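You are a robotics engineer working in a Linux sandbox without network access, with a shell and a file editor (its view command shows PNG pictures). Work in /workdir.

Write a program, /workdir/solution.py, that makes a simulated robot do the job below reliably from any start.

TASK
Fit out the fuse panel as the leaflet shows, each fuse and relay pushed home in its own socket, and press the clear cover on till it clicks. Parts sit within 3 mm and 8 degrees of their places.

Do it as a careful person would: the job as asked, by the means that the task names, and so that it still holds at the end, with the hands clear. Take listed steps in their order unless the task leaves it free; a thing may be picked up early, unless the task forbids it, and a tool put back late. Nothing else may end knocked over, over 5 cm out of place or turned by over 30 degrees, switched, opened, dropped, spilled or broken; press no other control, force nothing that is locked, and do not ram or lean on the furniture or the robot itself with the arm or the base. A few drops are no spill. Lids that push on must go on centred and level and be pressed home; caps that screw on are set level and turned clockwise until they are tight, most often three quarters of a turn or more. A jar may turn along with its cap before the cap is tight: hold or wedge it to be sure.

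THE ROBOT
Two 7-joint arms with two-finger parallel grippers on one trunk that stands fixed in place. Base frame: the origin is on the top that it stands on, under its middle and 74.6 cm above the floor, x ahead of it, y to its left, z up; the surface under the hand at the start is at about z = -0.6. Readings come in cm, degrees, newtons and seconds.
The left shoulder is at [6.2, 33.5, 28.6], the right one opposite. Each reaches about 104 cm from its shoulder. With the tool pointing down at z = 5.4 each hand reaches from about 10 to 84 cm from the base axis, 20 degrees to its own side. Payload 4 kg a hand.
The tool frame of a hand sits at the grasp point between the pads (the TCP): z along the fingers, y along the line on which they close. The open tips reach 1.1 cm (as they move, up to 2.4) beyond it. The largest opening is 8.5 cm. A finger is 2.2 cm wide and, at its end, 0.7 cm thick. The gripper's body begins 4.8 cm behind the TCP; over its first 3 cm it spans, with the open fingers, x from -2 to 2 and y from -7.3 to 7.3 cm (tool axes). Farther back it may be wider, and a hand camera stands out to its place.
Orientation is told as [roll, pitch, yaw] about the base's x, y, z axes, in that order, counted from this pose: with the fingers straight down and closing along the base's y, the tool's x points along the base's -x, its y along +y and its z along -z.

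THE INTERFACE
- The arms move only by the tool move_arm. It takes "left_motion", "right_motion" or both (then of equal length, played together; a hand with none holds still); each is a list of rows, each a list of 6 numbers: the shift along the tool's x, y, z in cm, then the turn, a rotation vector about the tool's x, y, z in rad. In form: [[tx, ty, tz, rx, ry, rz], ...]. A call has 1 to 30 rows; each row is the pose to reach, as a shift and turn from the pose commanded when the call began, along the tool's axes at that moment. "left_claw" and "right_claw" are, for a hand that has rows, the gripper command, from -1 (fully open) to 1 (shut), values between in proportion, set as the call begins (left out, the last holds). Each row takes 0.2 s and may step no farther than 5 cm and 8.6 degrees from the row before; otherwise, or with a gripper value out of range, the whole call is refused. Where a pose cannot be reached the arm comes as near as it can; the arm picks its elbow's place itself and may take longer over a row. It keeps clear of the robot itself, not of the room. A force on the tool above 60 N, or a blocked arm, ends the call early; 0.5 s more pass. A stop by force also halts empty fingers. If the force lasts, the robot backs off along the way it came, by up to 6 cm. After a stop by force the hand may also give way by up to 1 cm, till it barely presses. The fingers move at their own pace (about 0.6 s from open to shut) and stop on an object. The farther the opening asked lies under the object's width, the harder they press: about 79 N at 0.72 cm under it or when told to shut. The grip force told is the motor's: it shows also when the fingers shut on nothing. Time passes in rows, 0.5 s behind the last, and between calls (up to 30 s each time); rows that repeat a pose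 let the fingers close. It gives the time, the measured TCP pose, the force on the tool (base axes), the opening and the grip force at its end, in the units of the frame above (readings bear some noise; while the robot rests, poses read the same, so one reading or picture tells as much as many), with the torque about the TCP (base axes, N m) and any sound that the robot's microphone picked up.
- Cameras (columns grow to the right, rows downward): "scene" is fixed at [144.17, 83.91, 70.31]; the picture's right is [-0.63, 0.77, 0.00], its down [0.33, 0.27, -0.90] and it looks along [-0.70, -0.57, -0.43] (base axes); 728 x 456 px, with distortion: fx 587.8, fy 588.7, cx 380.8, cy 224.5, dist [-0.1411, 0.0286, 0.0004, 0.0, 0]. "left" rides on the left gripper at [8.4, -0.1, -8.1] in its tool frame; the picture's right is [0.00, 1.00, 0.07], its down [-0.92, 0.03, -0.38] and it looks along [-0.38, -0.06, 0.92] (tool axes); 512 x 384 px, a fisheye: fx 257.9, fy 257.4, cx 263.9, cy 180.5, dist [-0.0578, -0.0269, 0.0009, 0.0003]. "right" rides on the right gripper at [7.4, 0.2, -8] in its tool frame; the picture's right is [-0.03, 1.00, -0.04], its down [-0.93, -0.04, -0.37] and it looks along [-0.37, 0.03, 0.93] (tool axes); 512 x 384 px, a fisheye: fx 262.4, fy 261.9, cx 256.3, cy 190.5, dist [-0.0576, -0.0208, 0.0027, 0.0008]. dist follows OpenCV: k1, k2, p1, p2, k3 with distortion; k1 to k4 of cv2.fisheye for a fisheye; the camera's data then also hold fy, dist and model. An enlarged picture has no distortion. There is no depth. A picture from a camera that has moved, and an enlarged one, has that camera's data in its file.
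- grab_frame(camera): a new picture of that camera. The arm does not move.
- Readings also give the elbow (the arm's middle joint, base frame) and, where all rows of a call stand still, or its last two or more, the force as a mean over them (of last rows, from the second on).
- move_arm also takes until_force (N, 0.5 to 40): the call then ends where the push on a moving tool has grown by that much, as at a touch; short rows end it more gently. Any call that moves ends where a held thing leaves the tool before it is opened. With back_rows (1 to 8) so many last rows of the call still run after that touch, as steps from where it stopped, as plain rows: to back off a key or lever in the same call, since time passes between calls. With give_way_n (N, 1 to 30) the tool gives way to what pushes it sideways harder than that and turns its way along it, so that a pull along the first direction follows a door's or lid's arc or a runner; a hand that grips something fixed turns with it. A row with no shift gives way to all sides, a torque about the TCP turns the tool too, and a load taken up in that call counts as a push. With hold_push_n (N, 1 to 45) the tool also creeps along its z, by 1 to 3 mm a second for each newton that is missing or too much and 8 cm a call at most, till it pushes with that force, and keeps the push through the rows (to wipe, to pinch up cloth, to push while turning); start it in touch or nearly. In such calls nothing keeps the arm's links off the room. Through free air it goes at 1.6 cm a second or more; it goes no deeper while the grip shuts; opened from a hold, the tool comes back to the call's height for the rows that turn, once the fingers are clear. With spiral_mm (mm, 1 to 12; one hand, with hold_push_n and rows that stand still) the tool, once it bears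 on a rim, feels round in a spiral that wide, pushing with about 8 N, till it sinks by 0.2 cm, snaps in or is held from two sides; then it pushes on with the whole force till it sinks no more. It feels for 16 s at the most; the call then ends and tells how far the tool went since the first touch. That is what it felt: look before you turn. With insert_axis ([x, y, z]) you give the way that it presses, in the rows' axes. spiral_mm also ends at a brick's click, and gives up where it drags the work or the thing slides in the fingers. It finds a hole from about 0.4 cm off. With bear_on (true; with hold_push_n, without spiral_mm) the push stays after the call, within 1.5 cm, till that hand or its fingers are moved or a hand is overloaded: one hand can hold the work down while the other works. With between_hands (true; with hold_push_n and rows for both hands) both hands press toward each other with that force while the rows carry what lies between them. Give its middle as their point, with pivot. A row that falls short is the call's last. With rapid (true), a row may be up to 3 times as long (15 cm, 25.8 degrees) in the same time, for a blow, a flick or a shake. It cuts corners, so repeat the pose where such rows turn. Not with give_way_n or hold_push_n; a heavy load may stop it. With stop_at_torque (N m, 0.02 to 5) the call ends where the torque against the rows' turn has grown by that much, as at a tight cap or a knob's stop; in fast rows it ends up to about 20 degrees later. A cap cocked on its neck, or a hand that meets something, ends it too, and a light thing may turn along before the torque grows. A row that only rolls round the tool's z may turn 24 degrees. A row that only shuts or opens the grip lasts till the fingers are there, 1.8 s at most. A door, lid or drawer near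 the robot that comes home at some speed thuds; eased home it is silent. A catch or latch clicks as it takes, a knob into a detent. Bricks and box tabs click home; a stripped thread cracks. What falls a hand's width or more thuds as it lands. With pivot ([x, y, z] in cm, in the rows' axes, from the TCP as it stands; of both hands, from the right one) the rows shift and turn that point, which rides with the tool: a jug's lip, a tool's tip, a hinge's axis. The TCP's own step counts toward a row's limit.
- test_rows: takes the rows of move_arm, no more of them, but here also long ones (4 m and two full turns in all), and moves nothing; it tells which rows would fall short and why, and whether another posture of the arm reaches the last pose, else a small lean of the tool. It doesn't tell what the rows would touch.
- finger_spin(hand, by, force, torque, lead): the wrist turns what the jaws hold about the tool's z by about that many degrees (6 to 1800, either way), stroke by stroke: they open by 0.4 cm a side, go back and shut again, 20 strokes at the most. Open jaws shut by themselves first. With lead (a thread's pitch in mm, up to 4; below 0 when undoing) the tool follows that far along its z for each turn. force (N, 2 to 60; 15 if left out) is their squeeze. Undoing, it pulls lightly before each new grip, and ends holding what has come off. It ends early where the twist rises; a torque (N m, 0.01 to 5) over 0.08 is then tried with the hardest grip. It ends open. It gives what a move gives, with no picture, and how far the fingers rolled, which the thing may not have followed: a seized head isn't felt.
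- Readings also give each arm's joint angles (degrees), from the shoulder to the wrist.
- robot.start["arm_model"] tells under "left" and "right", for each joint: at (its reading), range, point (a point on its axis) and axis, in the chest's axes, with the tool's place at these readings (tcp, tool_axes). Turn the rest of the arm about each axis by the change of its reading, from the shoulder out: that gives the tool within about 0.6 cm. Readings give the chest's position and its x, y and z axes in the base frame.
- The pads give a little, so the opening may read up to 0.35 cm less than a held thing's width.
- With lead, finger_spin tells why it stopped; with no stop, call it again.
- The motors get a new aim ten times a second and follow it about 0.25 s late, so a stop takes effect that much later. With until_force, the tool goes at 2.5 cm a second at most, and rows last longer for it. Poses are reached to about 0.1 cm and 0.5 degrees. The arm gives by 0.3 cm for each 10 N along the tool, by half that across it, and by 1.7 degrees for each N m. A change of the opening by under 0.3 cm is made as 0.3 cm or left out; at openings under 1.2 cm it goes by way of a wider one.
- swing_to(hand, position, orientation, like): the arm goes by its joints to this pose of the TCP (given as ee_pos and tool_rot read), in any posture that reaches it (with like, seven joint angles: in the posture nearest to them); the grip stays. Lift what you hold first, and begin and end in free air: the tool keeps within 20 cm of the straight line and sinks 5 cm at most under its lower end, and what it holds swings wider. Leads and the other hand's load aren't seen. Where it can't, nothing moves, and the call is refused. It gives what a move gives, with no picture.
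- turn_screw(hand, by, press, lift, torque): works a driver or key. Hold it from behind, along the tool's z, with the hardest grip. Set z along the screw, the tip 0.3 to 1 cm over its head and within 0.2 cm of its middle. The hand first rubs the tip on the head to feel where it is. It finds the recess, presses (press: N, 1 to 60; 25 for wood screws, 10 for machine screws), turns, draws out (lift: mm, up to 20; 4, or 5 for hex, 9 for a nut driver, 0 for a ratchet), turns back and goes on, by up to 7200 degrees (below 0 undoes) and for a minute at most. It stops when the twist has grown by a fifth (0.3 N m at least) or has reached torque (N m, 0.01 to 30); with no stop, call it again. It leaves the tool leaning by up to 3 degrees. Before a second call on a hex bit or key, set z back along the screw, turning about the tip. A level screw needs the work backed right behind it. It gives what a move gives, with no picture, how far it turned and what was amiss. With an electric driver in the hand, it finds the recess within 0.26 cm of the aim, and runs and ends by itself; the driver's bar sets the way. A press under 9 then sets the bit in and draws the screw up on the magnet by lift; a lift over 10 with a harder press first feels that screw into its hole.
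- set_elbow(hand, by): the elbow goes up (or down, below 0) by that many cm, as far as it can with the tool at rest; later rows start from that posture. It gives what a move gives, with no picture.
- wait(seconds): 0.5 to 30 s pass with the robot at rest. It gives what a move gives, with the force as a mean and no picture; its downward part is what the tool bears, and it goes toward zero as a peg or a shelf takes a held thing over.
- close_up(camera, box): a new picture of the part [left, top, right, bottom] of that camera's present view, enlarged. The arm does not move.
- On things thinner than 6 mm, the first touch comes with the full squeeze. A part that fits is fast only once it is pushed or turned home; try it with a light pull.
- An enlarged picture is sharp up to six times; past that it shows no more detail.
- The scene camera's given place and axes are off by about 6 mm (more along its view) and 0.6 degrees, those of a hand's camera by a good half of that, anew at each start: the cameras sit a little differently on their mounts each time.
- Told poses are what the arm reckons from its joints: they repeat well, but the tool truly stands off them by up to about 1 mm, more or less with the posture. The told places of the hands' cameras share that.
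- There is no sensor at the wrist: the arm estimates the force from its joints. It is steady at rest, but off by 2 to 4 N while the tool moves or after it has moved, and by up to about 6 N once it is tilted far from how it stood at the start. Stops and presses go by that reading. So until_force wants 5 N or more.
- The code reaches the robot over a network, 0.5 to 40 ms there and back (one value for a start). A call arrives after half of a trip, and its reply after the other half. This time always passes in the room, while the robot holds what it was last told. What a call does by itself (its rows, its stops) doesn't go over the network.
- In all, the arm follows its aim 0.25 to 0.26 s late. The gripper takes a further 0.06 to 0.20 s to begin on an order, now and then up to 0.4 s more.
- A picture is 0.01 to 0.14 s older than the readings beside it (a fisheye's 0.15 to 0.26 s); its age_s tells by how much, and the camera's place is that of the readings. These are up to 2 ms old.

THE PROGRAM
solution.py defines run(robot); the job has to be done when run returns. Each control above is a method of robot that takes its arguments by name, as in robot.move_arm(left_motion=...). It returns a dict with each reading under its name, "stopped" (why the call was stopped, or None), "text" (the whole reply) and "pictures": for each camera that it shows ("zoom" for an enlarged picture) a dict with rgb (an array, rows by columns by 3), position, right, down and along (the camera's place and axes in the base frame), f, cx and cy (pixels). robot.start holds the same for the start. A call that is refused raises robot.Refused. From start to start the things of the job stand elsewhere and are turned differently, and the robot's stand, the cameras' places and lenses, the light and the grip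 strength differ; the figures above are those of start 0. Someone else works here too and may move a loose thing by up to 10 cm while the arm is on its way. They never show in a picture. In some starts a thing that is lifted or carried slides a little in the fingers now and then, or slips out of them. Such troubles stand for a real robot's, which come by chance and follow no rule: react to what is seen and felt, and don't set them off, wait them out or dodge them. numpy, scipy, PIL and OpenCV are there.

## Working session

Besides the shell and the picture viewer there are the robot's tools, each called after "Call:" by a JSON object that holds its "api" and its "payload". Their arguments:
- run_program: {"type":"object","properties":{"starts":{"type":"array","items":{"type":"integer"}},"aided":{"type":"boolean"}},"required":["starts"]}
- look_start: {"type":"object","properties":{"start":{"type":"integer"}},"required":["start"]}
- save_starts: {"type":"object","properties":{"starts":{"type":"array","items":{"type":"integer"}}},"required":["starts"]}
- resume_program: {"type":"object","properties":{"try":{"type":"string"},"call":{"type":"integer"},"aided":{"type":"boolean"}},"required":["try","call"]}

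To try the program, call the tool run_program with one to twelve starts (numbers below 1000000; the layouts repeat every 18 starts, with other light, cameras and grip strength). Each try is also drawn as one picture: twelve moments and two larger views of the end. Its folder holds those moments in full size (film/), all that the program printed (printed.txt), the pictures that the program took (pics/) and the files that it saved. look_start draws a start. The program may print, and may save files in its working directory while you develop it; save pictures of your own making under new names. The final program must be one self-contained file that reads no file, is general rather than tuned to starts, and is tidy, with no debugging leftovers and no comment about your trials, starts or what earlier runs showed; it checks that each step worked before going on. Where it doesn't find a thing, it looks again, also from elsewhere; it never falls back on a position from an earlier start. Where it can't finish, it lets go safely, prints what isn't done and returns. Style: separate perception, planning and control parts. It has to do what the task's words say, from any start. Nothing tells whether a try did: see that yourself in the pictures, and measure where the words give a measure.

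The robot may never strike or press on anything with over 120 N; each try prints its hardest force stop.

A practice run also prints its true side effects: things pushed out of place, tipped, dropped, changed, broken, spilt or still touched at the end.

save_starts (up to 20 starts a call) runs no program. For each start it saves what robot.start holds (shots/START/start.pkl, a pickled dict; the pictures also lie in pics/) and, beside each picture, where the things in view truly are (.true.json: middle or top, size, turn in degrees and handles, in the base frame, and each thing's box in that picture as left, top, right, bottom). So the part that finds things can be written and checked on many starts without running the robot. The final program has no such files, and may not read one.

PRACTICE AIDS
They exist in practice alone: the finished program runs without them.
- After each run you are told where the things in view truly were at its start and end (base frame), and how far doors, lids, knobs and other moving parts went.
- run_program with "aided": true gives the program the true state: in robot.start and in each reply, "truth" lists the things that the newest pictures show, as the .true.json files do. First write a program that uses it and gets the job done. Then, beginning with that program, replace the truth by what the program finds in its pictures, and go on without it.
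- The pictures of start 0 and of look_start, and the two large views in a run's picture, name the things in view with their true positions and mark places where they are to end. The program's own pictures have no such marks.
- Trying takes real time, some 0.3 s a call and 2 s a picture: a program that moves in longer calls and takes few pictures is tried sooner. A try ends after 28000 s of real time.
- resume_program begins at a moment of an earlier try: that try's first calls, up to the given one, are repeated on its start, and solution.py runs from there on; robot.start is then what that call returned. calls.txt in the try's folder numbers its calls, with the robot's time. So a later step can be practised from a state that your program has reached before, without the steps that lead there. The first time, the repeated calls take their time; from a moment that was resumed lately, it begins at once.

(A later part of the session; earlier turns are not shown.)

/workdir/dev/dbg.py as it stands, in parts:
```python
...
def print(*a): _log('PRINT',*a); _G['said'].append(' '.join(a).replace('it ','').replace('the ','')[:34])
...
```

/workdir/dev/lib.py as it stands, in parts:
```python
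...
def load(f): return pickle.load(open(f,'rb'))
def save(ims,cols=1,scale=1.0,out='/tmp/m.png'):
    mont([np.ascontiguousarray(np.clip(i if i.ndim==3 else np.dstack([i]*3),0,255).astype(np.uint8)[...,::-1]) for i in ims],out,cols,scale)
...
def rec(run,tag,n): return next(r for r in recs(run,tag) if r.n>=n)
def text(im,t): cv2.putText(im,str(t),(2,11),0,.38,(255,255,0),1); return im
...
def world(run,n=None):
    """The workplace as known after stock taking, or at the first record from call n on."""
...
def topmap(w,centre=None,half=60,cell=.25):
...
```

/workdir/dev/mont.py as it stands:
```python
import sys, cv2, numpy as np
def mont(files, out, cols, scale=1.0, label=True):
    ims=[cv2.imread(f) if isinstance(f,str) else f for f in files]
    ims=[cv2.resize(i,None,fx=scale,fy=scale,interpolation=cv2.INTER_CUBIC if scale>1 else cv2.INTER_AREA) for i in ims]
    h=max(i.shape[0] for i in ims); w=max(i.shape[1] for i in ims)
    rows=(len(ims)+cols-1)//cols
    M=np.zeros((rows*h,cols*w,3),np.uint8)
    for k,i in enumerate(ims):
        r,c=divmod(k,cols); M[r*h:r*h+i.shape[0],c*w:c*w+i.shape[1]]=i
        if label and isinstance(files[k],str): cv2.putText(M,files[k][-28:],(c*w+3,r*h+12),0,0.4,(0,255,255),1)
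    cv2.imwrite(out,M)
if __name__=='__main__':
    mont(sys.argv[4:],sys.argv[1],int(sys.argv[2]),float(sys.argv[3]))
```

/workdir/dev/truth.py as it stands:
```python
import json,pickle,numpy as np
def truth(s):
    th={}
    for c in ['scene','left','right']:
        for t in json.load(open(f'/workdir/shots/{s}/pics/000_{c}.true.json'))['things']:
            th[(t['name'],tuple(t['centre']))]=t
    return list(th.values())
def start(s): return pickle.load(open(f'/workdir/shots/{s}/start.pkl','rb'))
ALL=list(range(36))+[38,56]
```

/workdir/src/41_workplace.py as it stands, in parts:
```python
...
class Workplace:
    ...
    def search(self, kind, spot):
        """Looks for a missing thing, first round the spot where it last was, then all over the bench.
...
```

```bash
cd /workdir && L=runs/039_start100/log.txt; grep -B5 'did not close\|slipped' $L | grep -v '^##\|^--' | sed 's/move_arm left//; s/ q\[[^]]*\]//' | cut -c1-170 | awk 'NR<=12 || (NR>32 && NR<=44) || NR>112' | head -48; echo; grep "left_claw" $L | grep -v "op [058]\." | sed 's/.*left_claw.: \([^}]*\)}.* op \([^ ]* [^ ]*\).*/\1 \2/' | awk '{printf "%.2f>%s/%s  ", (1-$1)*4.25,$2,$3}' | cut -c1-2500
```

```text
243 t=439.1  {} -> [56.15, 12.62, 3.7] [0.2, 55.2, 90.3] F[-0.2, 0.2, -0.5] op 4.03 0.0 []
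244 t=441.0  {'until_force': 10} -> [56.17, 9.77, 1.72] [0.1, 55.1, 90.3] F[-0.4, 0.1, -0.3] op 4.03 0.1 []
245 t=441.9  {'left_claw': 0.43} -> [56.17, 9.78, 1.73] [0.2, 55.1, 90.3] F[-0.8, 0.1, -0.2] op 2.73 4.6 []
246 t=443.1  {} -> [56.17, 9.77, 8.9] [-0.1, 55.0, 90.3] F[-0.4, -0.8, -0.5] op 2.45 0.1 ['stopped in row 5 (left hand): the held thing left the tool; the commanded pose 
285 t=537.2  {} -> [50.03, 4.37, 4.83] [-0.1, 55.7, 61.2] F[2.1, 0.6, 17.1] op 3.81 0.4 []
286 t=538.3  {'until_force': 10} -> [49.73, 4.0, 4.38] [0.1, 55.8, 61.5] F[0.1, -1.5, 1.9] op 3.72 0.0 ["stopped in row 1 (left hand): the force on the tool changed by as
287 t=539.0  {'left_claw': 0.15} -> [49.73, 4.03, 4.38] [0.1, 55.8, 61.5] F[-0.2, -1.7, 2.0] op 3.69 0.1 []
288 t=540.1  {} -> [51.1, 6.61, 6.32] [0.0, 55.7, 61.4] F[0.1, -1.4, -1.6] op 3.69 0.1 []
300 t=561.6  {} -> [49.54, 3.92, 4.59] [0.2, 45.4, 60.0] F[0.1, -2.0, 2.2] op 3.72 0.4 []
301 t=562.8  {'until_force': 10} -> [49.54, 3.8, 4.57] [0.4, 45.3, 60.3] F[-0.9, -0.1, 1.6] op 3.72 0.6 ["stopped in row 1 (left hand): the force on the tool changed by a
302 t=563.5  {'left_claw': 0.15} -> [49.54, 3.8, 4.58] [0.2, 45.4, 60.1] F[-0.4, -1.6, 2.8] op 3.69 0.1 []
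303 t=564.7  {} -> [50.81, 5.99, 6.84] [0.0, 45.3, 60.0] F[0.2, -0.8, 0.2] op 3.69 0.1 []
715 t=1257.3  {} -> [51.71, 7.99, 5.09] [-0.6, 45.4, -120.1] F[-4.9, -4.4, 18.7] op 4.4 3.6 []
716 t=1259.2  {'until_force': 10} -> [52.49, 9.25, 3.02] [-0.3, 44.6, -119.8] F[-1.0, -2.7, 3.1] op 4.99 1.0 ["stopped in row 2 (left hand): the force on the tool changed
717 t=1260.0  {'left_claw': 0.03} -> [52.49, 9.24, 3.04] [-0.2, 44.7, -119.7] F[-1.0, -2.7, 2.9] op 4.99 0.9 []
718 t=1261.1  {} -> [51.24, 7.16, 5.34] [-0.3, 44.7, -119.9] F[-1.2, -1.4, 1.2] op 4.31 0.4 []
730 t=1278.9  {} -> [53.64, 6.96, 5.06] [-0.4, 50.2, -103.5] F[-5.2, -6.3, 22.0] op 4.4 3.8 []
731 t=1280.0  {'until_force': 10} -> [53.82, 7.2, 5.04] [-0.4, 50.3, -103.4] F[1.3, -2.9, 3.3] op 4.25 0.1 ["stopped in row 1 (left hand): the force on the tool changed b
732 t=1281.2  {'left_claw': 0.03} -> [53.63, 7.22, 5.11] [-0.7, 50.5, -103.7] F[-2.1, -2.3, 5.5] op 4.25 0.8 []
733 t=1282.3  {} -> [53.02, 4.61, 7.19] [-0.5, 50.4, -103.6] F[-0.4, -2.7, 0.2] op 4.19 0.0 []
745 t=1299.8  {} -> [55.07, 7.0, 5.14] [-0.2, 45.0, -98.2] F[-2.2, -6.1, 18.5] op 4.31 3.1 []
746 t=1301.9  {'until_force': 10} -> [55.27, 8.93, 3.03] [-0.4, 44.7, -98.7] F[-1.3, -3.0, 4.8] op 4.99 0.6 ["stopped in row 2 (left hand): the force on the tool changed 
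747 t=1302.6  {'left_claw': 0.03} -> [55.27, 8.91, 3.06] [-0.3, 44.7, -98.7] F[-1.2, -3.2, 4.8] op 4.99 0.3 []
748 t=1304.3  {} -> [54.92, 6.5, 5.27] [-0.5, 44.7, -98.8] F[-1.0, -2.0, 0.8] op 4.15 0.2 []
1375 t=2397.2  {} -> [76.65, 22.37, 5.17] [4.5, 61.1, -147.3] F[-3.8, -2.4, 34.5] op 4.37 2.8 []
1376 t=2398.5  {'until_force': 10} -> [77.15, 22.43, 5.0] [4.8, 60.9, -147.2] F[-1.8, -2.1, 3.3] op 4.15 0.1 ["stopped in row 1 (left hand): the force on the tool changed
1377 t=2399.2  {'left_claw': 0.03} -> [77.14, 22.43, 5.0] [4.9, 60.9, -147.2] F[-2.4, -2.3, 4.4] op 4.12 0.1 []
1378 t=2400.3  {} -> [74.29, 21.02, 6.54] [4.5, 60.8, -147.6] F[-1.6, -2.4, 0.6] op 4.12 0.1 []
1388 t=2420.2  {} -> [79.12, 23.88, 5.05] [0.6, 50.7, -146.6] F[-2.8, -4.3, 14.8] op 4.19 1.9 []
1389 t=2421.3  {'until_force': 10} -> [79.36, 23.99, 5.09] [0.6, 51.2, -146.6] F[-1.9, -2.1, 3.0] op 4.12 0.4 ["stopped in row 1 (left hand): the force on the tool change
1390 t=2422.0  {'left_claw': 0.03} -> [79.35, 23.98, 5.1] [0.7, 51.1, -146.6] F[-2.2, -2.4, 3.6] op 4.12 0.3 []
1391 t=2423.2  {} -> [76.99, 22.5, 7.17] [0.7, 51.1, -146.5] F[-0.3, -2.3, 1.4] op 4.12 0.1 []
1405 t=2450.2  {} -> [80.83, 24.48, 5.44] [6.2, 66.5, -141.6] F[-3.4, -2.8, 3.9] op 4.25 0.0 ['stopped in row 2 (left hand): the arm was blocked (hand on something outsid
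1406 t=2451.5  {'until_force': 10} -> [81.37, 24.7, 5.46] [7.2, 66.7, -140.7] F[-1.3, -2.5, 1.9] op 4.15 0.0 ["stopped in row 1 (left hand): the force on the tool changed
1407 t=2452.2  {'left_claw': 0.03} -> [81.37, 24.71, 5.46] [7.1, 66.6, -140.9] F[-0.9, -3.1, 1.3] op 4.15 0.3 []
1408 t=2453.3  {} -> [78.72, 23.08, 6.82] [6.9, 66.6, -141.0] F[-0.6, -2.0, 0.5] op 4.15 0.1 []
1422 t=2478.5  {} -> [84.0, 26.85, 4.93] [0.7, 55.8, -137.1] F[-3.3, -5.1, 17.0] op 4.25 2.1 []
1423 t=2479.6  {'until_force': 10} -> [84.34, 27.1, 4.98] [0.8, 56.3, -137.1] F[-2.8, -3.5, 3.3] op 4.15 0.1 ["stopped in row 1 (left hand): the force on the tool changed
1424 t=2480.3  {'left_claw': 0.03} -> [84.36, 27.06, 4.98] [0.9, 56.3, -137.0] F[-1.2, -2.5, 3.1] op 4.15 0.0 []
1425 t=2481.5  {} -> [82.18, 25.13, 6.86] [1.0, 56.2, -136.9] F[-1.7, -3.0, 1.0] op 4.15 0.1 []
1435 t=2494.7  {} -> [86.18, 28.62, 5.07] [0.7, 50.6, -137.8] F[-3.4, -3.2, 13.7] op 4.25 1.2 []
1436 t=2495.9  {'until_force': 10} -> [86.65, 28.93, 5.07] [0.9, 51.1, -137.7] F[-1.6, -2.5, 3.2] op 4.15 0.5 ["stopped in row 1 (left hand): the force on the tool change
1437 t=2496.6  {'left_claw': 0.03} -> [86.65, 28.93, 5.07] [1.0, 51.1, -137.7] F[-1.5, -2.5, 3.3] op 4.15 0.6 []
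1438 t=2497.8  {} -> [84.49, 27.05, 7.2] [1.0, 51.0, -137.7] F[-0.6, -3.2, 0.2] op 4.15 0.1 []

3.99>4.0/0.1  2.42>2.73/6.1  3.99>4.09/0.0  3.99>4.09/0.0  2.42>2.73/4.5  1.95>2.73/19.8  3.10>3.13/0.0  3.99>4.0/0.1  2.42>2.73/5.9  1.95>2.73/19.7  3.10>3.13/0.0  4.80>4.84/0.0  3.19>3.47/3.5  4.80>4.87/0.0  3.99>4.03/0.0  2.42>2.73/4.6  3.99>4.03/0.0  3.61>3.6/0.0  2.04>2.33/5.2  3.61>3.69/0.0  3.61>3.69/0.1  3.61>3.69/0.1  3.61>3.69/0.2  3.61>3.69/0.1  3.61>3.72/1.0  3.61>3.69/0.0  3.61>3.69/0.1  2.04>2.33/5.1  3.61>3.6/0.0  3.61>3.6/0.0  3.61>4.53/0.9  3.61>3.72/0.8  3.61>3.72/0.2  3.61>3.6/0.0  3.61>3.69/0.0  3.99>4.09/0.0  2.42>2.73/4.8  1.95>2.73/19.4  3.10>3.13/0.0  4.12>4.15/0.2  2.55>2.85/5.3  4.12>4.19/0.0  4.12>4.19/0.1  2.55>2.85/4.3  2.08>2.85/19.3  3.23>3.25/0.1  4.12>4.15/0.0  2.55>2.85/4.6  4.12>4.09/0.0  4.12>4.09/0.0  2.55>2.85/5.7  2.08>2.85/20.0  3.23>3.25/0.2  4.12>4.15/0.0  2.55>2.85/4.7  4.12>4.19/0.0  4.12>4.19/0.2  2.55>2.85/6.0  2.08>2.79/19.8  3.23>3.25/0.1  4.12>4.15/0.1  2.55>2.85/4.8  4.12>4.19/0.2  4.12>4.19/0.0  2.55>2.85/6.0  2.08>2.85/19.5  3.23>3.25/0.1  4.12>4.15/0.0  2.55>2.85/4.5  4.12>4.09/0.0  4.12>4.09/0.1  2.55>2.85/6.1  2.08>2.79/19.5  3.23>3.25/0.1  4.12>4.15/0.0  2.55>2.85/5.3  4.12>4.19/0.0  4.12>4.19/0.1  4.12>4.99/0.9  4.12>4.15/0.0  4.12>4.25/0.8  4.12>4.19/0.1  4.12>4.99/0.3  4.12>4.15/0.0  4.12>4.25/0.1  4.12>4.19/0.0  4.12>4.31/0.1  4.12>4.19/0.2  4.12>4.96/0.3  4.12>4.15/0.1  2.55>2.85/5.4  4.12>4.09/0.0  4.12>4.09/0.1  2.55>2.85/5.9  2.08>2.85/19.4  3.23>3.25/0.1  4.63>4.65/0.0  3.02>3.29/3.9  4.63>4.68/0.1  4.12>4.15/0.1  2.55>2.85/4.8  2.08>2.85/19.4  3.23>3.25/0.1  4.12>4.09/0.0  2.55>2.85/6.1  4.12>4.15/0.1  4.12>4.12/0.0  2.55>2.85/5.5  2.08>2.85/18.9  3.23>3.25/0.0  4.12>4.15/0.0  2.55>2.85/4.9  4.12>4.12/0.0  4.12>4.12/0.1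  2.55>2.85/5.6  4.12>4.19/0.0  4.12>4.19/0.0  2.55>2.85/3.8  2.08>2.85/19.8  3.23>3.25/0.2  4.12>4.15/0.0  2.55>2.85/5.2  4.12>4.19/0.1  4.12>4.19/0.0  2.55>2.85/5.4  2.08>2.85/20.1  3.23>3.25/0.1  4.12>4.15/0.0  2.55>2.85/4.7  4.12>4.19/0.0  4.12>4.19/0.1  4.12>4.12/0.5  4.12>4.12/0.2  4.12>4.19/0.2  4.12>4.12/0.0  4.12>4.19/0.6  4.12>4.15/0.0  4.12>4.12/0.1  4.12>4.09/0.0  4.12>4.19/0.0  4.12>4.15/0.5  4.12>4.15/0.0  3.61>3.6/0.1  2.04>2.33/5.4  1.57>2.33/19.5  2.72>2.73/0.0  4.12>4.15/0.0  4.12>4.15/1.0  4.12>4.15/0.0  2.55>2.85/4.4  4.12>4.15/0.1  4.12>4.15/0.1  4.12>4.15/0.1  4.12>4.15/0.0  4.12>4.15/0.0  4.12>4.5/0.0  4.12>4.12/0.1  4.12>4.12/0.3  4.12>4.12/0.1  4.12>4.99/2.4  3.44>3.41/0.1  3.44>3.44/0.5  4.12>4.12/0.0  4.12>4.12/0.2  4.12>4.12/0.8  4.12>4.12/0.1  4.12
```

```bash
cd /workdir/dev && cat > t93.py <<'E'
from lib import *
run='039_start100'; ims=[]
w=world(run); im=topmap(w,[62,15],35,.125); ims.append(cv2.resize(im,(480,480)))
r=rec(run,'survey',250)
for v in r.views[:2]: ims.append(cv2.resize(v.rgb,(480,480)))
for n in (283,713,1374):
    r=rec(run,'look',n); ims.append(text(cv2.resize(r.views[0].rgb,(480,480)),r.n))
save(ims,3)
E
python t93.py; ls ../runs/039_start100/film
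```

```text
00_0s.png
01_51s.png
02_133s.png
03_218s.png
04_362s.png
05_571s.png
06_878s.png
07_1094s.png
08_1351s.png
09_1667s.png
10_2058s.png
11_2503s.png
```

View /tmp/m.png

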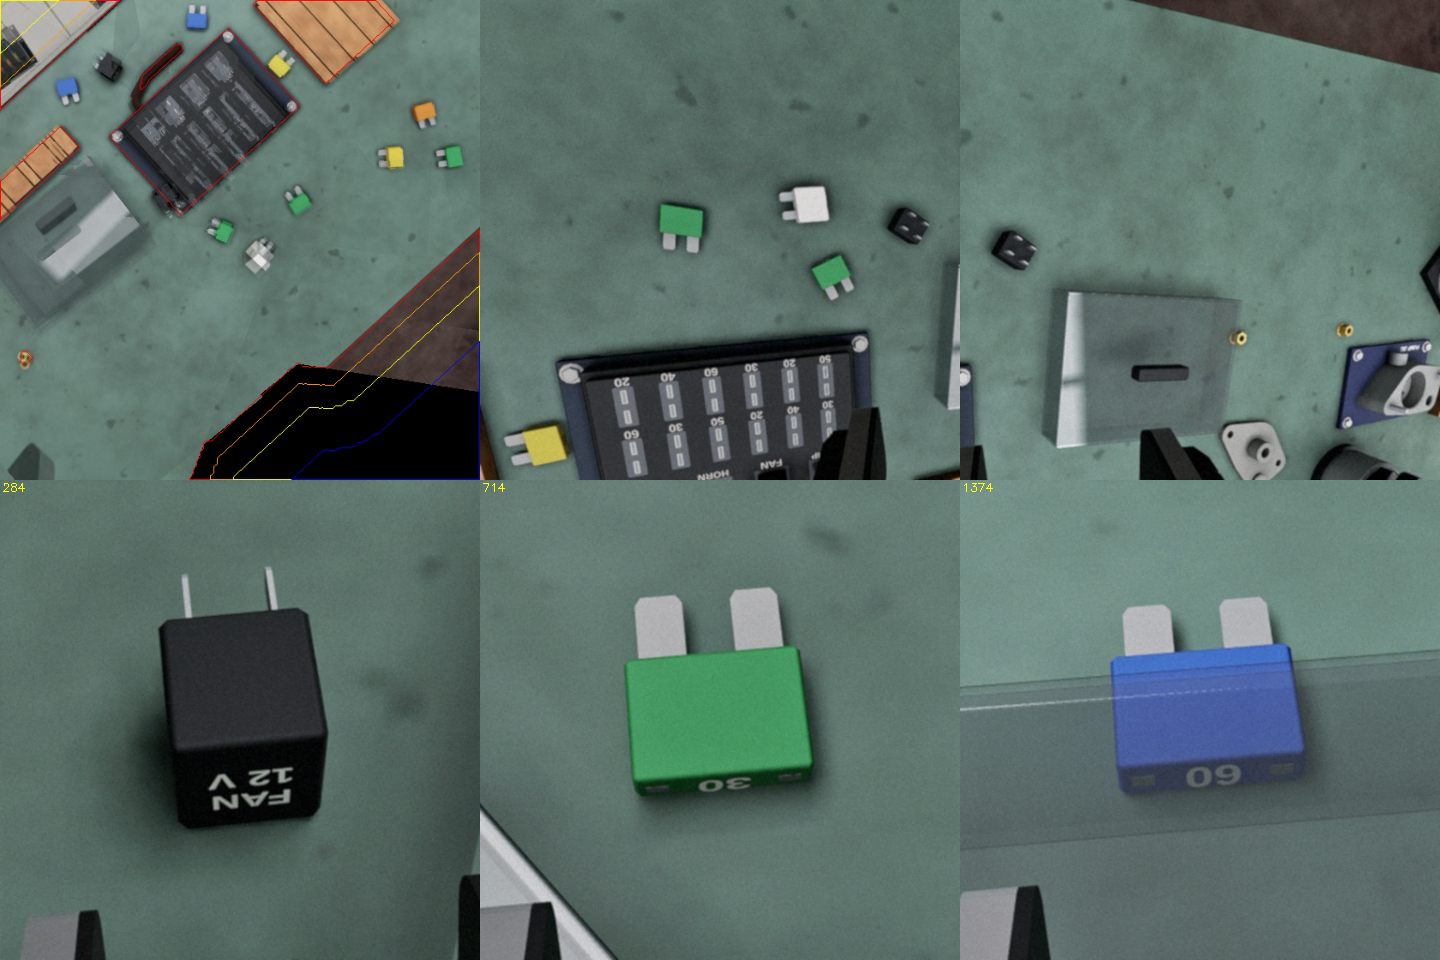

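View /workdir/runs/039_start100/film.png

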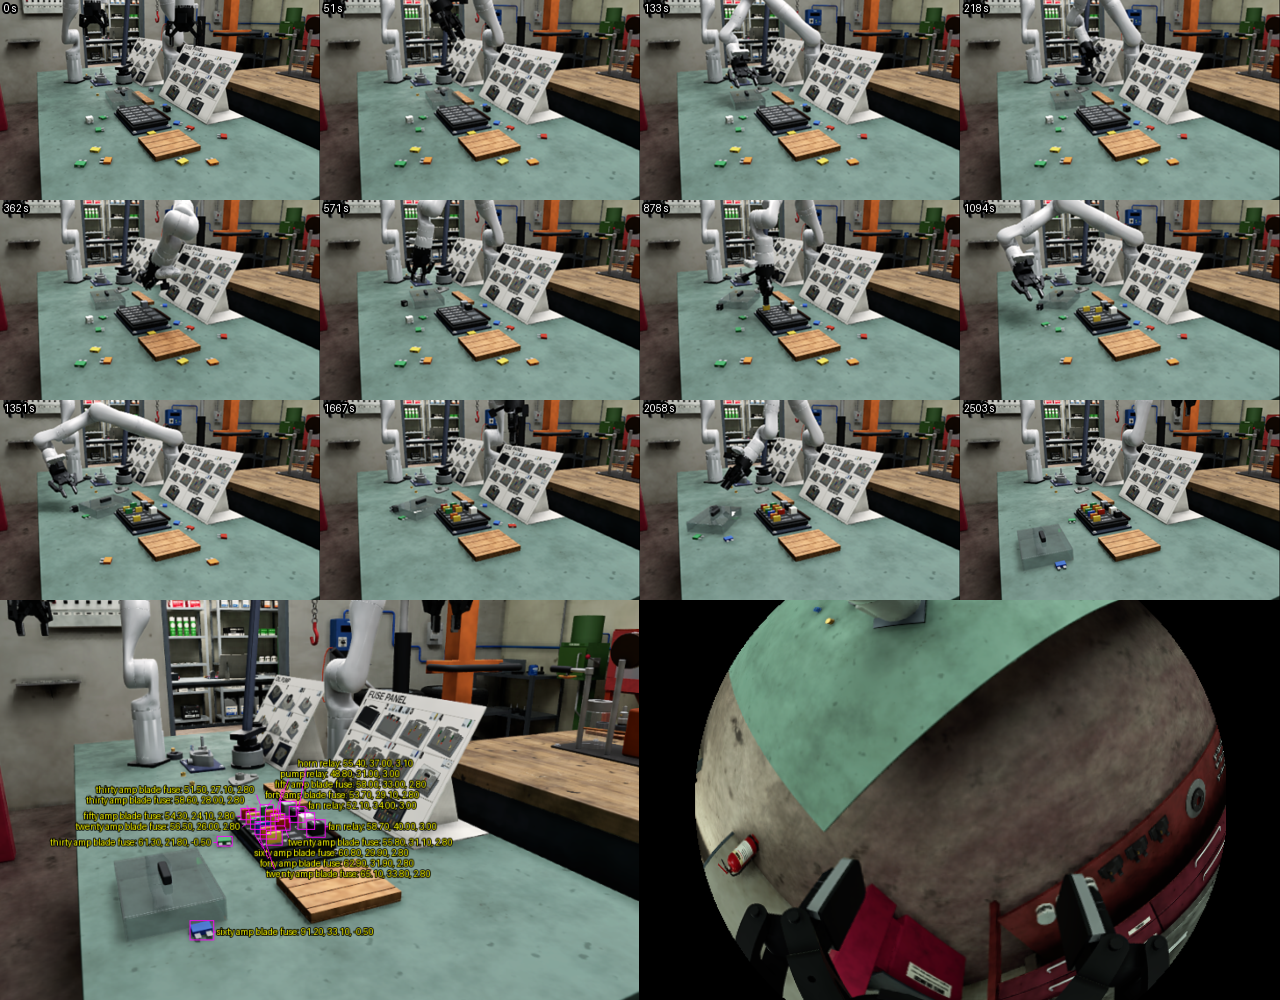

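```bash
cd /workdir && python - <<'E'
import re
for l in open('runs/039_start100/log.txt'):
    m=re.match(r'(\d+) t=(\S+) (\w+) .*-> (\[.*?\]) (\[.*?\]) F(\[.*?\])',l)
    if m and 200<float(m[2])<450 and (m[3]=='swing_to'): print(m[1],m[2],m[4],m[5],m[6])
E
cat > dev/t94.py <<'E'
from lib import *
import glob as _g
for d in sorted(_g.glob('/workdir/runs/0[23]*_start*/stock.pkl')):
    run=d.split('/')[-2]
    if int(run[:3])<24: continue
    c=[F for k,h,F,q in load(d)['loose'] if k=='cover']
    L=[l for l in open(f'/workdir/runs/{run}/log.txt') if l.startswith('## ') and ' cover' in l and ('PRINT cover' in l or 'plan cover' in l)]
    if any('PRINT' in l for l in L) or run.endswith('100'): print(run,c[0][:3,3].round(1),[l[3:48].strip() for l in L][:4])
ims=[cv2.imread(f'/workdir/runs/039_start100/film/{n}.png')[...,::-1] for n in ('02_133s','03_218s','04_362s','05_571s')]
h,w=ims[0].shape[:2]; save([cv2.resize(i[int(.3*h):int(.7*h),int(.15*w):int(.55*w)],(560,350)) for i in ims],2)
E
cd dev; python t94.py
```

```text
116 204.3 [60.62, 61.19, 15.0] [16.5, -7.2, -44.3] [0.2, -0.7, -0.9]
119 210.4 [20.57, 20.78, 12.53] [-17.6, -31.1, -138.9] [1.0, -1.9, 0.6]
120 217.5 [12.85, 13.64, 13.17] [36.1, 4.6, -34.1] [0.0, -2.6, 0.9]
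123 220.9 [21.64, 18.16, 13.67] [36.0, -4.4, 42.0] [-1.1, -1.9, 0.3]
126 233.2 [25.26, 25.91, 11.65] [-36.7, 11.6, -46.0] [-1.1, -1.2, -0.2]
129 245.2 [24.25, 22.69, 13.29] [-10.8, 33.5, 1.7] [-1.1, -2.3, -0.5]
130 246.3 [19.24, 23.98, 11.38] [-0.2, 40.0, 9.8] [0.9, -1.0, 0.2]
138 256.9 [35.89, 18.06, 13.97] [-10.8, 34.3, -94.9] [0.5, -1.4, -0.3]
139 258.6 [53.3, 10.75, 10.97] [-0.2, 40.0, -120.2] [0.6, -2.1, -1.5]
144 272.6 [56.96, 9.71, 10.86] [1.5, -7.6, 147.9] [0.5, -0.9, 0.0]
145 279.6 [57.14, 17.17, 10.35] [0.3, 50.2, 60.4] [-1.1, -1.0, 0.1]
153 301.4 [49.98, 32.12, 14.66] [-0.3, -40.2, -137.5] [-0.4, -1.9, -1.0]
171 319.6 [48.71, 31.04, 16.08] [0.0, -0.1, 132.5] [0.5, -1.0, -0.5]
185 342.6 [48.52, 36.21, 10.86] [-0.4, 45.1, -32.8] [-0.3, -2.6, 0.0]
193 358.8 [50.83, 37.55, 12.8] [-32.3, 3.8, -87.3] [-0.8, -1.2, -0.4]
194 362.4 [53.36, 35.2, 14.49] [0.2, -45.3, -137.7] [-0.5, -1.5, -0.5]
212 381.7 [52.06, 34.03, 16.16] [0.4, -0.1, 132.3] [0.2, -1.2, 0.1]
226 411.4 [50.43, 21.34, 14.64] [-1.4, -0.3, 32.1] [-0.1, -0.4, 0.9]
234 425.3 [55.99, 7.78, 11.86] [0.0, 0.3, 0.0] [0.1, -0.5, -0.2]
239 433.8 [55.4, 12.95, 11.66] [-15.3, 18.9, 30.2] [0.3, -1.3, -0.8]
240 436.5 [56.22, 15.51, 9.74] [0.2, 55.1, 90.3] [0.1, -1.4, -0.6]
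024_start24 [46.9 12.8  3.9] ['plan cover [46.9 12.8  3.9] left insert x til', 'PRINT cover: it does not look as expected', 'plan cover [38.1  8.2  3.9] left insert x til']
025_start19 [36.5  7.7  3.6] ['plan cover [36.5  7.7  3.6] left insert x til', 'PRINT cover: it has slipped out of the finger', 'plan cover [36.6  7.7  3.6] left insert x til']
026_start35 [72.7 19.3  3.7] ['plan cover [72.7 19.3  3.7] left insert x til', 'PRINT cover: it did not find its socket', 'plan cover [63.  26.6  3.7] left insert x til']
028_start100 [36.5 15.5  3.9] []
034_start100 [36.6 15.5  3.6] ['plan cover [36.6 15.5  3.6] left insert x til']
034_start237 [79.3 18.7  3.7] ['plan cover [79.3 18.7  3.7] left insert x til', 'PRINT cover: it does not look as expected', 'plan cover [84.8 18.4  3.7] left insert x til']
039_start100 [36.8 15.5  3.6] []
```

View /tmp/m.png

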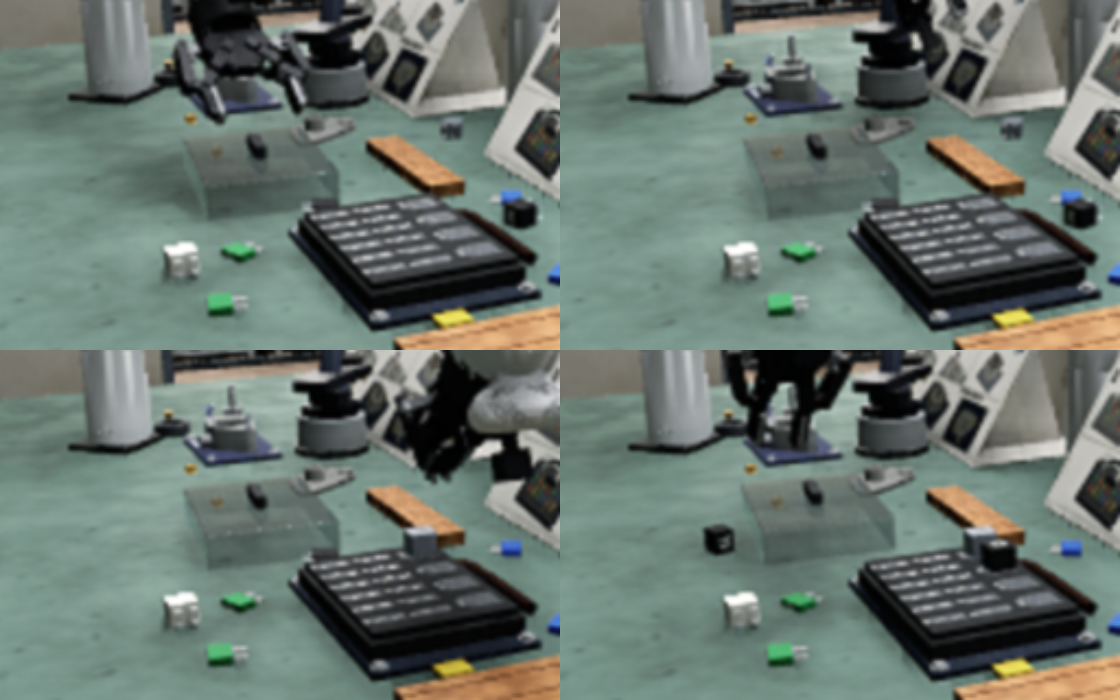

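```bash
cd /workdir && python - <<'E'
import re,glob,numpy as np
for l in open('runs/039_start100/log.txt'):
    m=re.match(r'(\d+) t=(\S+) (\w+) .*-> (\[.*?\]) (\[.*?\]) F(\[.*?\]).*\] (\[.*)',l)
    if m and 85<float(m[2])<142 and (m[3]=='swing_to'): print(m[1],m[2],m[4],m[5],m[6],m[7])
q=[float(m[1]) for f in glob.glob('runs/0[23]*/log.txt') if int(f[5:8])>=24 for l in open(f) if (m:=re.match(r'## inspect cover q(\S+)',l))]
print('cover inspect',len(q),sorted(q)[:12])
for f in sorted(glob.glob('runs/0[23]*/log.txt')):
    if int(f[5:8])<24: continue
    L=open(f).read().split('\n')
    for i,l in enumerate(L):
        if 'slipped out' in l:
            prev=[x for x in L[:i] if not x.startswith('#')]
            k=max(j for j,x in enumerate(prev) if 'claw' in x)
            print(f[5:-8],l[9:14],'calls after grip',len(prev)-1-k,'grip',re.search(r'op (\S+ \S+)',prev[k])[1],[x for x in L[:i] if x.startswith('## plan')][-1].split(']')[1][:26])
E
```

```text
71 125.3 [48.03, 25.6, 16.37] [0.7, -28.5, -52.2] [0.7, -1.2, -0.2] []
74 130.8 [46.48, 15.5, 13.51] [9.5, 18.7, -91.8] [0.1, -1.5, 0.2] []
75 132.8 [42.22, 10.45, 8.99] [2.5, 48.8, -126.4] [0.2, -1.5, -1.2] []
78 137.7 [50.51, 18.46, 14.42] [-23.4, 9.1, -113.6] [-0.3, -2.5, -0.7] []
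79 140.0 [56.54, 21.66, 16.02] [-14.8, -26.1, -127.3] [0.1, -2.0, -0.5] []
cover inspect 11 [0.07, 0.08, 0.51, 0.55, 0.63, 0.64, 0.69, 0.69, 0.69, 0.7, 0.72]
024_start24 fan:  calls after grip 1 grip 3.35 16.2  left relocate z tilt 60 s
024_start30 pump: calls after grip 2 grip 2.6 17.0  left relocate y tilt 0 sk
024_start5 pump: calls after grip 2 grip 2.67 17.9  left relocate y tilt 5 sk
024_start5 fan:  calls after grip 4 grip 2.67 16.0  left relocate y tilt 10 s
024_start5 fan:  calls after grip 2 grip 2.67 17.8  left insert y tilt 50 ske
025_start15 fan:  calls after grip 2 grip 2.72 16.7  left relocate y tilt 10 s
025_start19 cover calls after grip 1 grip 1.28 24.3  left insert x tilt 0 skew
025_start32 fan:  calls after grip 1 grip 2.59 19.2  left relocate y tilt 15 s
026_start51 60 A: calls after grip 2 grip 2.85 19.6  left relocate y tilt 0 sk
028_start100 pump: calls after grip 3 grip 2.73 5.6  left insert y tilt 50 ske
034_start100 fan:  calls after grip 4 grip 2.73 6.2  left insert y tilt 50 ske
034_start100 20 A: calls after grip 1 grip 2.85 5.1  left relocate y tilt 0 sk
034_start100 Not l calls after grip 3 grip 2.85 5.1  left relocate y tilt 0 sk
034_start100 20 A: calls after grip 1 grip 2.85 5.1  left relocate y tilt 25 s
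034_start100 30 A: calls after grip 3 grip 2.85 5.1  left insert y tilt 55 ske
034_start100 60 A: calls after grip 1 grip 2.85 5.1  left relocate y tilt 15 s
034_start237 fan:  calls after grip 1 grip 2.68 21.1  right relocate y tilt 15 
034_start237 fan:  calls after grip 2 grip 3.43 21.6  right relocate z tilt 0 s
036_start406 pump: calls after grip 3 grip 2.73 17.7  left relocate y tilt 45 s
039_start100 fan:  calls after grip 1 grip 2.73 4.6  left insert y tilt 55 ske
039_start100 fan:  calls after grip 1 grip 2.33 5.1  left insert x tilt 65 ske
039_start100 50 A: calls after grip 1 grip 2.85 4.9  left relocate y tilt 0 sk
039_start420 20 A: calls after grip 2 grip 2.72 16.6  left relocate y tilt 0 sk
039_start420 30 A: calls after grip 1 grip 3.16 16.1  left relocate z tilt 0 sk
```

```bash
cd /workdir && python - <<'E'
import re,glob,numpy as np
for batch in ('02[456]','03[467]','039'):
    first=[];D=[];out=[]
    for f in sorted(glob.glob(f'runs/{batch}_*/log.txt')):
        n=0;c=[]
        for l in open(f):
            if l.startswith('## pushin'):
                n+=1
                if ' True ' in l: c.append(n); n=0
        first+=c; out.append(f"{f[14:-8]}:{sum(c)-len(c)}")
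    first=np.array(first); print(batch,len(first),'first try',np.mean(first==1).round(3),'>3',np.mean(first>3).round(3),' '.join(out))
E
for s in 102 403; do echo; grep '^## \(pushin\|hand\|PRINT\|plan\)' runs/039_start$s/log.txt | grep -B32 'did not find' | cut -c4-125 | awk 'NR<=8 || /hand/'; done
```

```text
02[456] 437 first try 0.849 >3 0.03 0:2 15:0 20:9 24:0 29:1 3:8 30:21 4:5 5:8 9:2 15:1 19:14 21:0 25:0 26:0 28:10 30:6 31:0 32:5 33:5 34:6 35:4 15:3 35:52 40:10 51:28 53:0 69:3
03[467] 151 first try 0.808 >3 0.119 100:9 106:0 214:47 215:6 232:0 237:23 404:77 406:1 404:47 406:2
039 201 first try 0.94 >3 0.025 100:0 102:47 106:0 403:36 404:0 411:2 420:7 421:0 422:0 423:2 424:0 425:0

plan 50 A [ 42.1 -24.1  -0.6] left insert y tilt 55 skew 0 cost 28
hand 50 A q1.00 dtip[ 0.01  0.01 -0.02] rot[ 0.2 -0.1 -0. ] vs fifty d[ 0.06 -0.09  0.05] tilt 90/90
hand 50 A q0.92 dtip[-0.03 -0.01  0.04] rot[-0.  0. -0.] vs fifty d[-0.05 -0.06 -0.04] tilt 0/3
pushin 50 A False [0.02 0.02 0.01] 10 vs fifty d[-0.15 -0.03  0.01] tilt 0/3
pushin 50 A False [ 0.05  0.04 -0.28] 10 vs fifty d[-0.12 -0.02 -0.01] tilt 0/3
pushin 50 A False [-0.01  0.02  0.03] 10 vs fifty d[-0.14 -0.01 -0.06] tilt 0/3
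pushin 50 A False [-0.    0.02  0.02] 10 vs fifty d[-0.1  -0.04 -0.04] tilt 0/3
pushin 50 A False [0.04 0.03 0.1 ] 10 vs fifty d[-0.13 -0.06 -0.02] tilt 0/3
hand 50 A q0.85 dtip[-0.01 -0.02 -0.03] rot[-0.1  0.1  0. ] vs fifty d[-0.1  -0.03  0.05] tilt 0/3
hand 50 A q0.85 dtip[-0.02  0.01 -0.01] rot[-0.   0.1 -0. ] vs fifty d[-0.13 -0.02  0.  ] tilt 0/3

plan pump [51.2 20.   0.3] left insert x tilt 50 skew 0 cost 18
hand pump q0.63 dtip[-0.02 -0.06  0.28] rot[-0.   0.   0.1] vs pump d[ 0.01 -0.78 -0.34] tilt 90/94
hand pump q0.61 dtip[-0.02 -0.01 -0.  ] rot[-0.4 -0.2  0. ] vs pump d[ 0.03 -0.79 -0.37] tilt 1/4
pushin pump False [ 0.05 -0.02  0.41] 10 vs pump d[ 0.05 -0.87 -0.29] tilt 0/4
pushin pump False [ 0.06 -0.02  0.41] 10 vs pump d[ 0.09 -0.85 -0.29] tilt 0/4
pushin pump False [ 0.05 -0.03  0.4 ] 10 vs pump d[ 0.1  -0.87 -0.29] tilt 0/4
pushin pump False [ 0.06 -0.03  0.41] 10 vs pump d[ 0.03 -0.87 -0.33] tilt 0/4
pushin pump False [ 0.05 -0.03  0.41] 10 vs pump d[ 0.09 -0.84 -0.31] tilt 0/4
hand pump q0.66 dtip[ 0.    0.   -0.01] rot[-0.  -0.1 -0.2] vs pump d[ 0.1  -0.88 -0.29] tilt 0/4
hand pump q0.65 dtip[-0.02 -0.01  0.06] rot[-0.3 -0.1  0. ] vs pump d[ 0.14 -0.93 -0.24] tilt 0/0
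```

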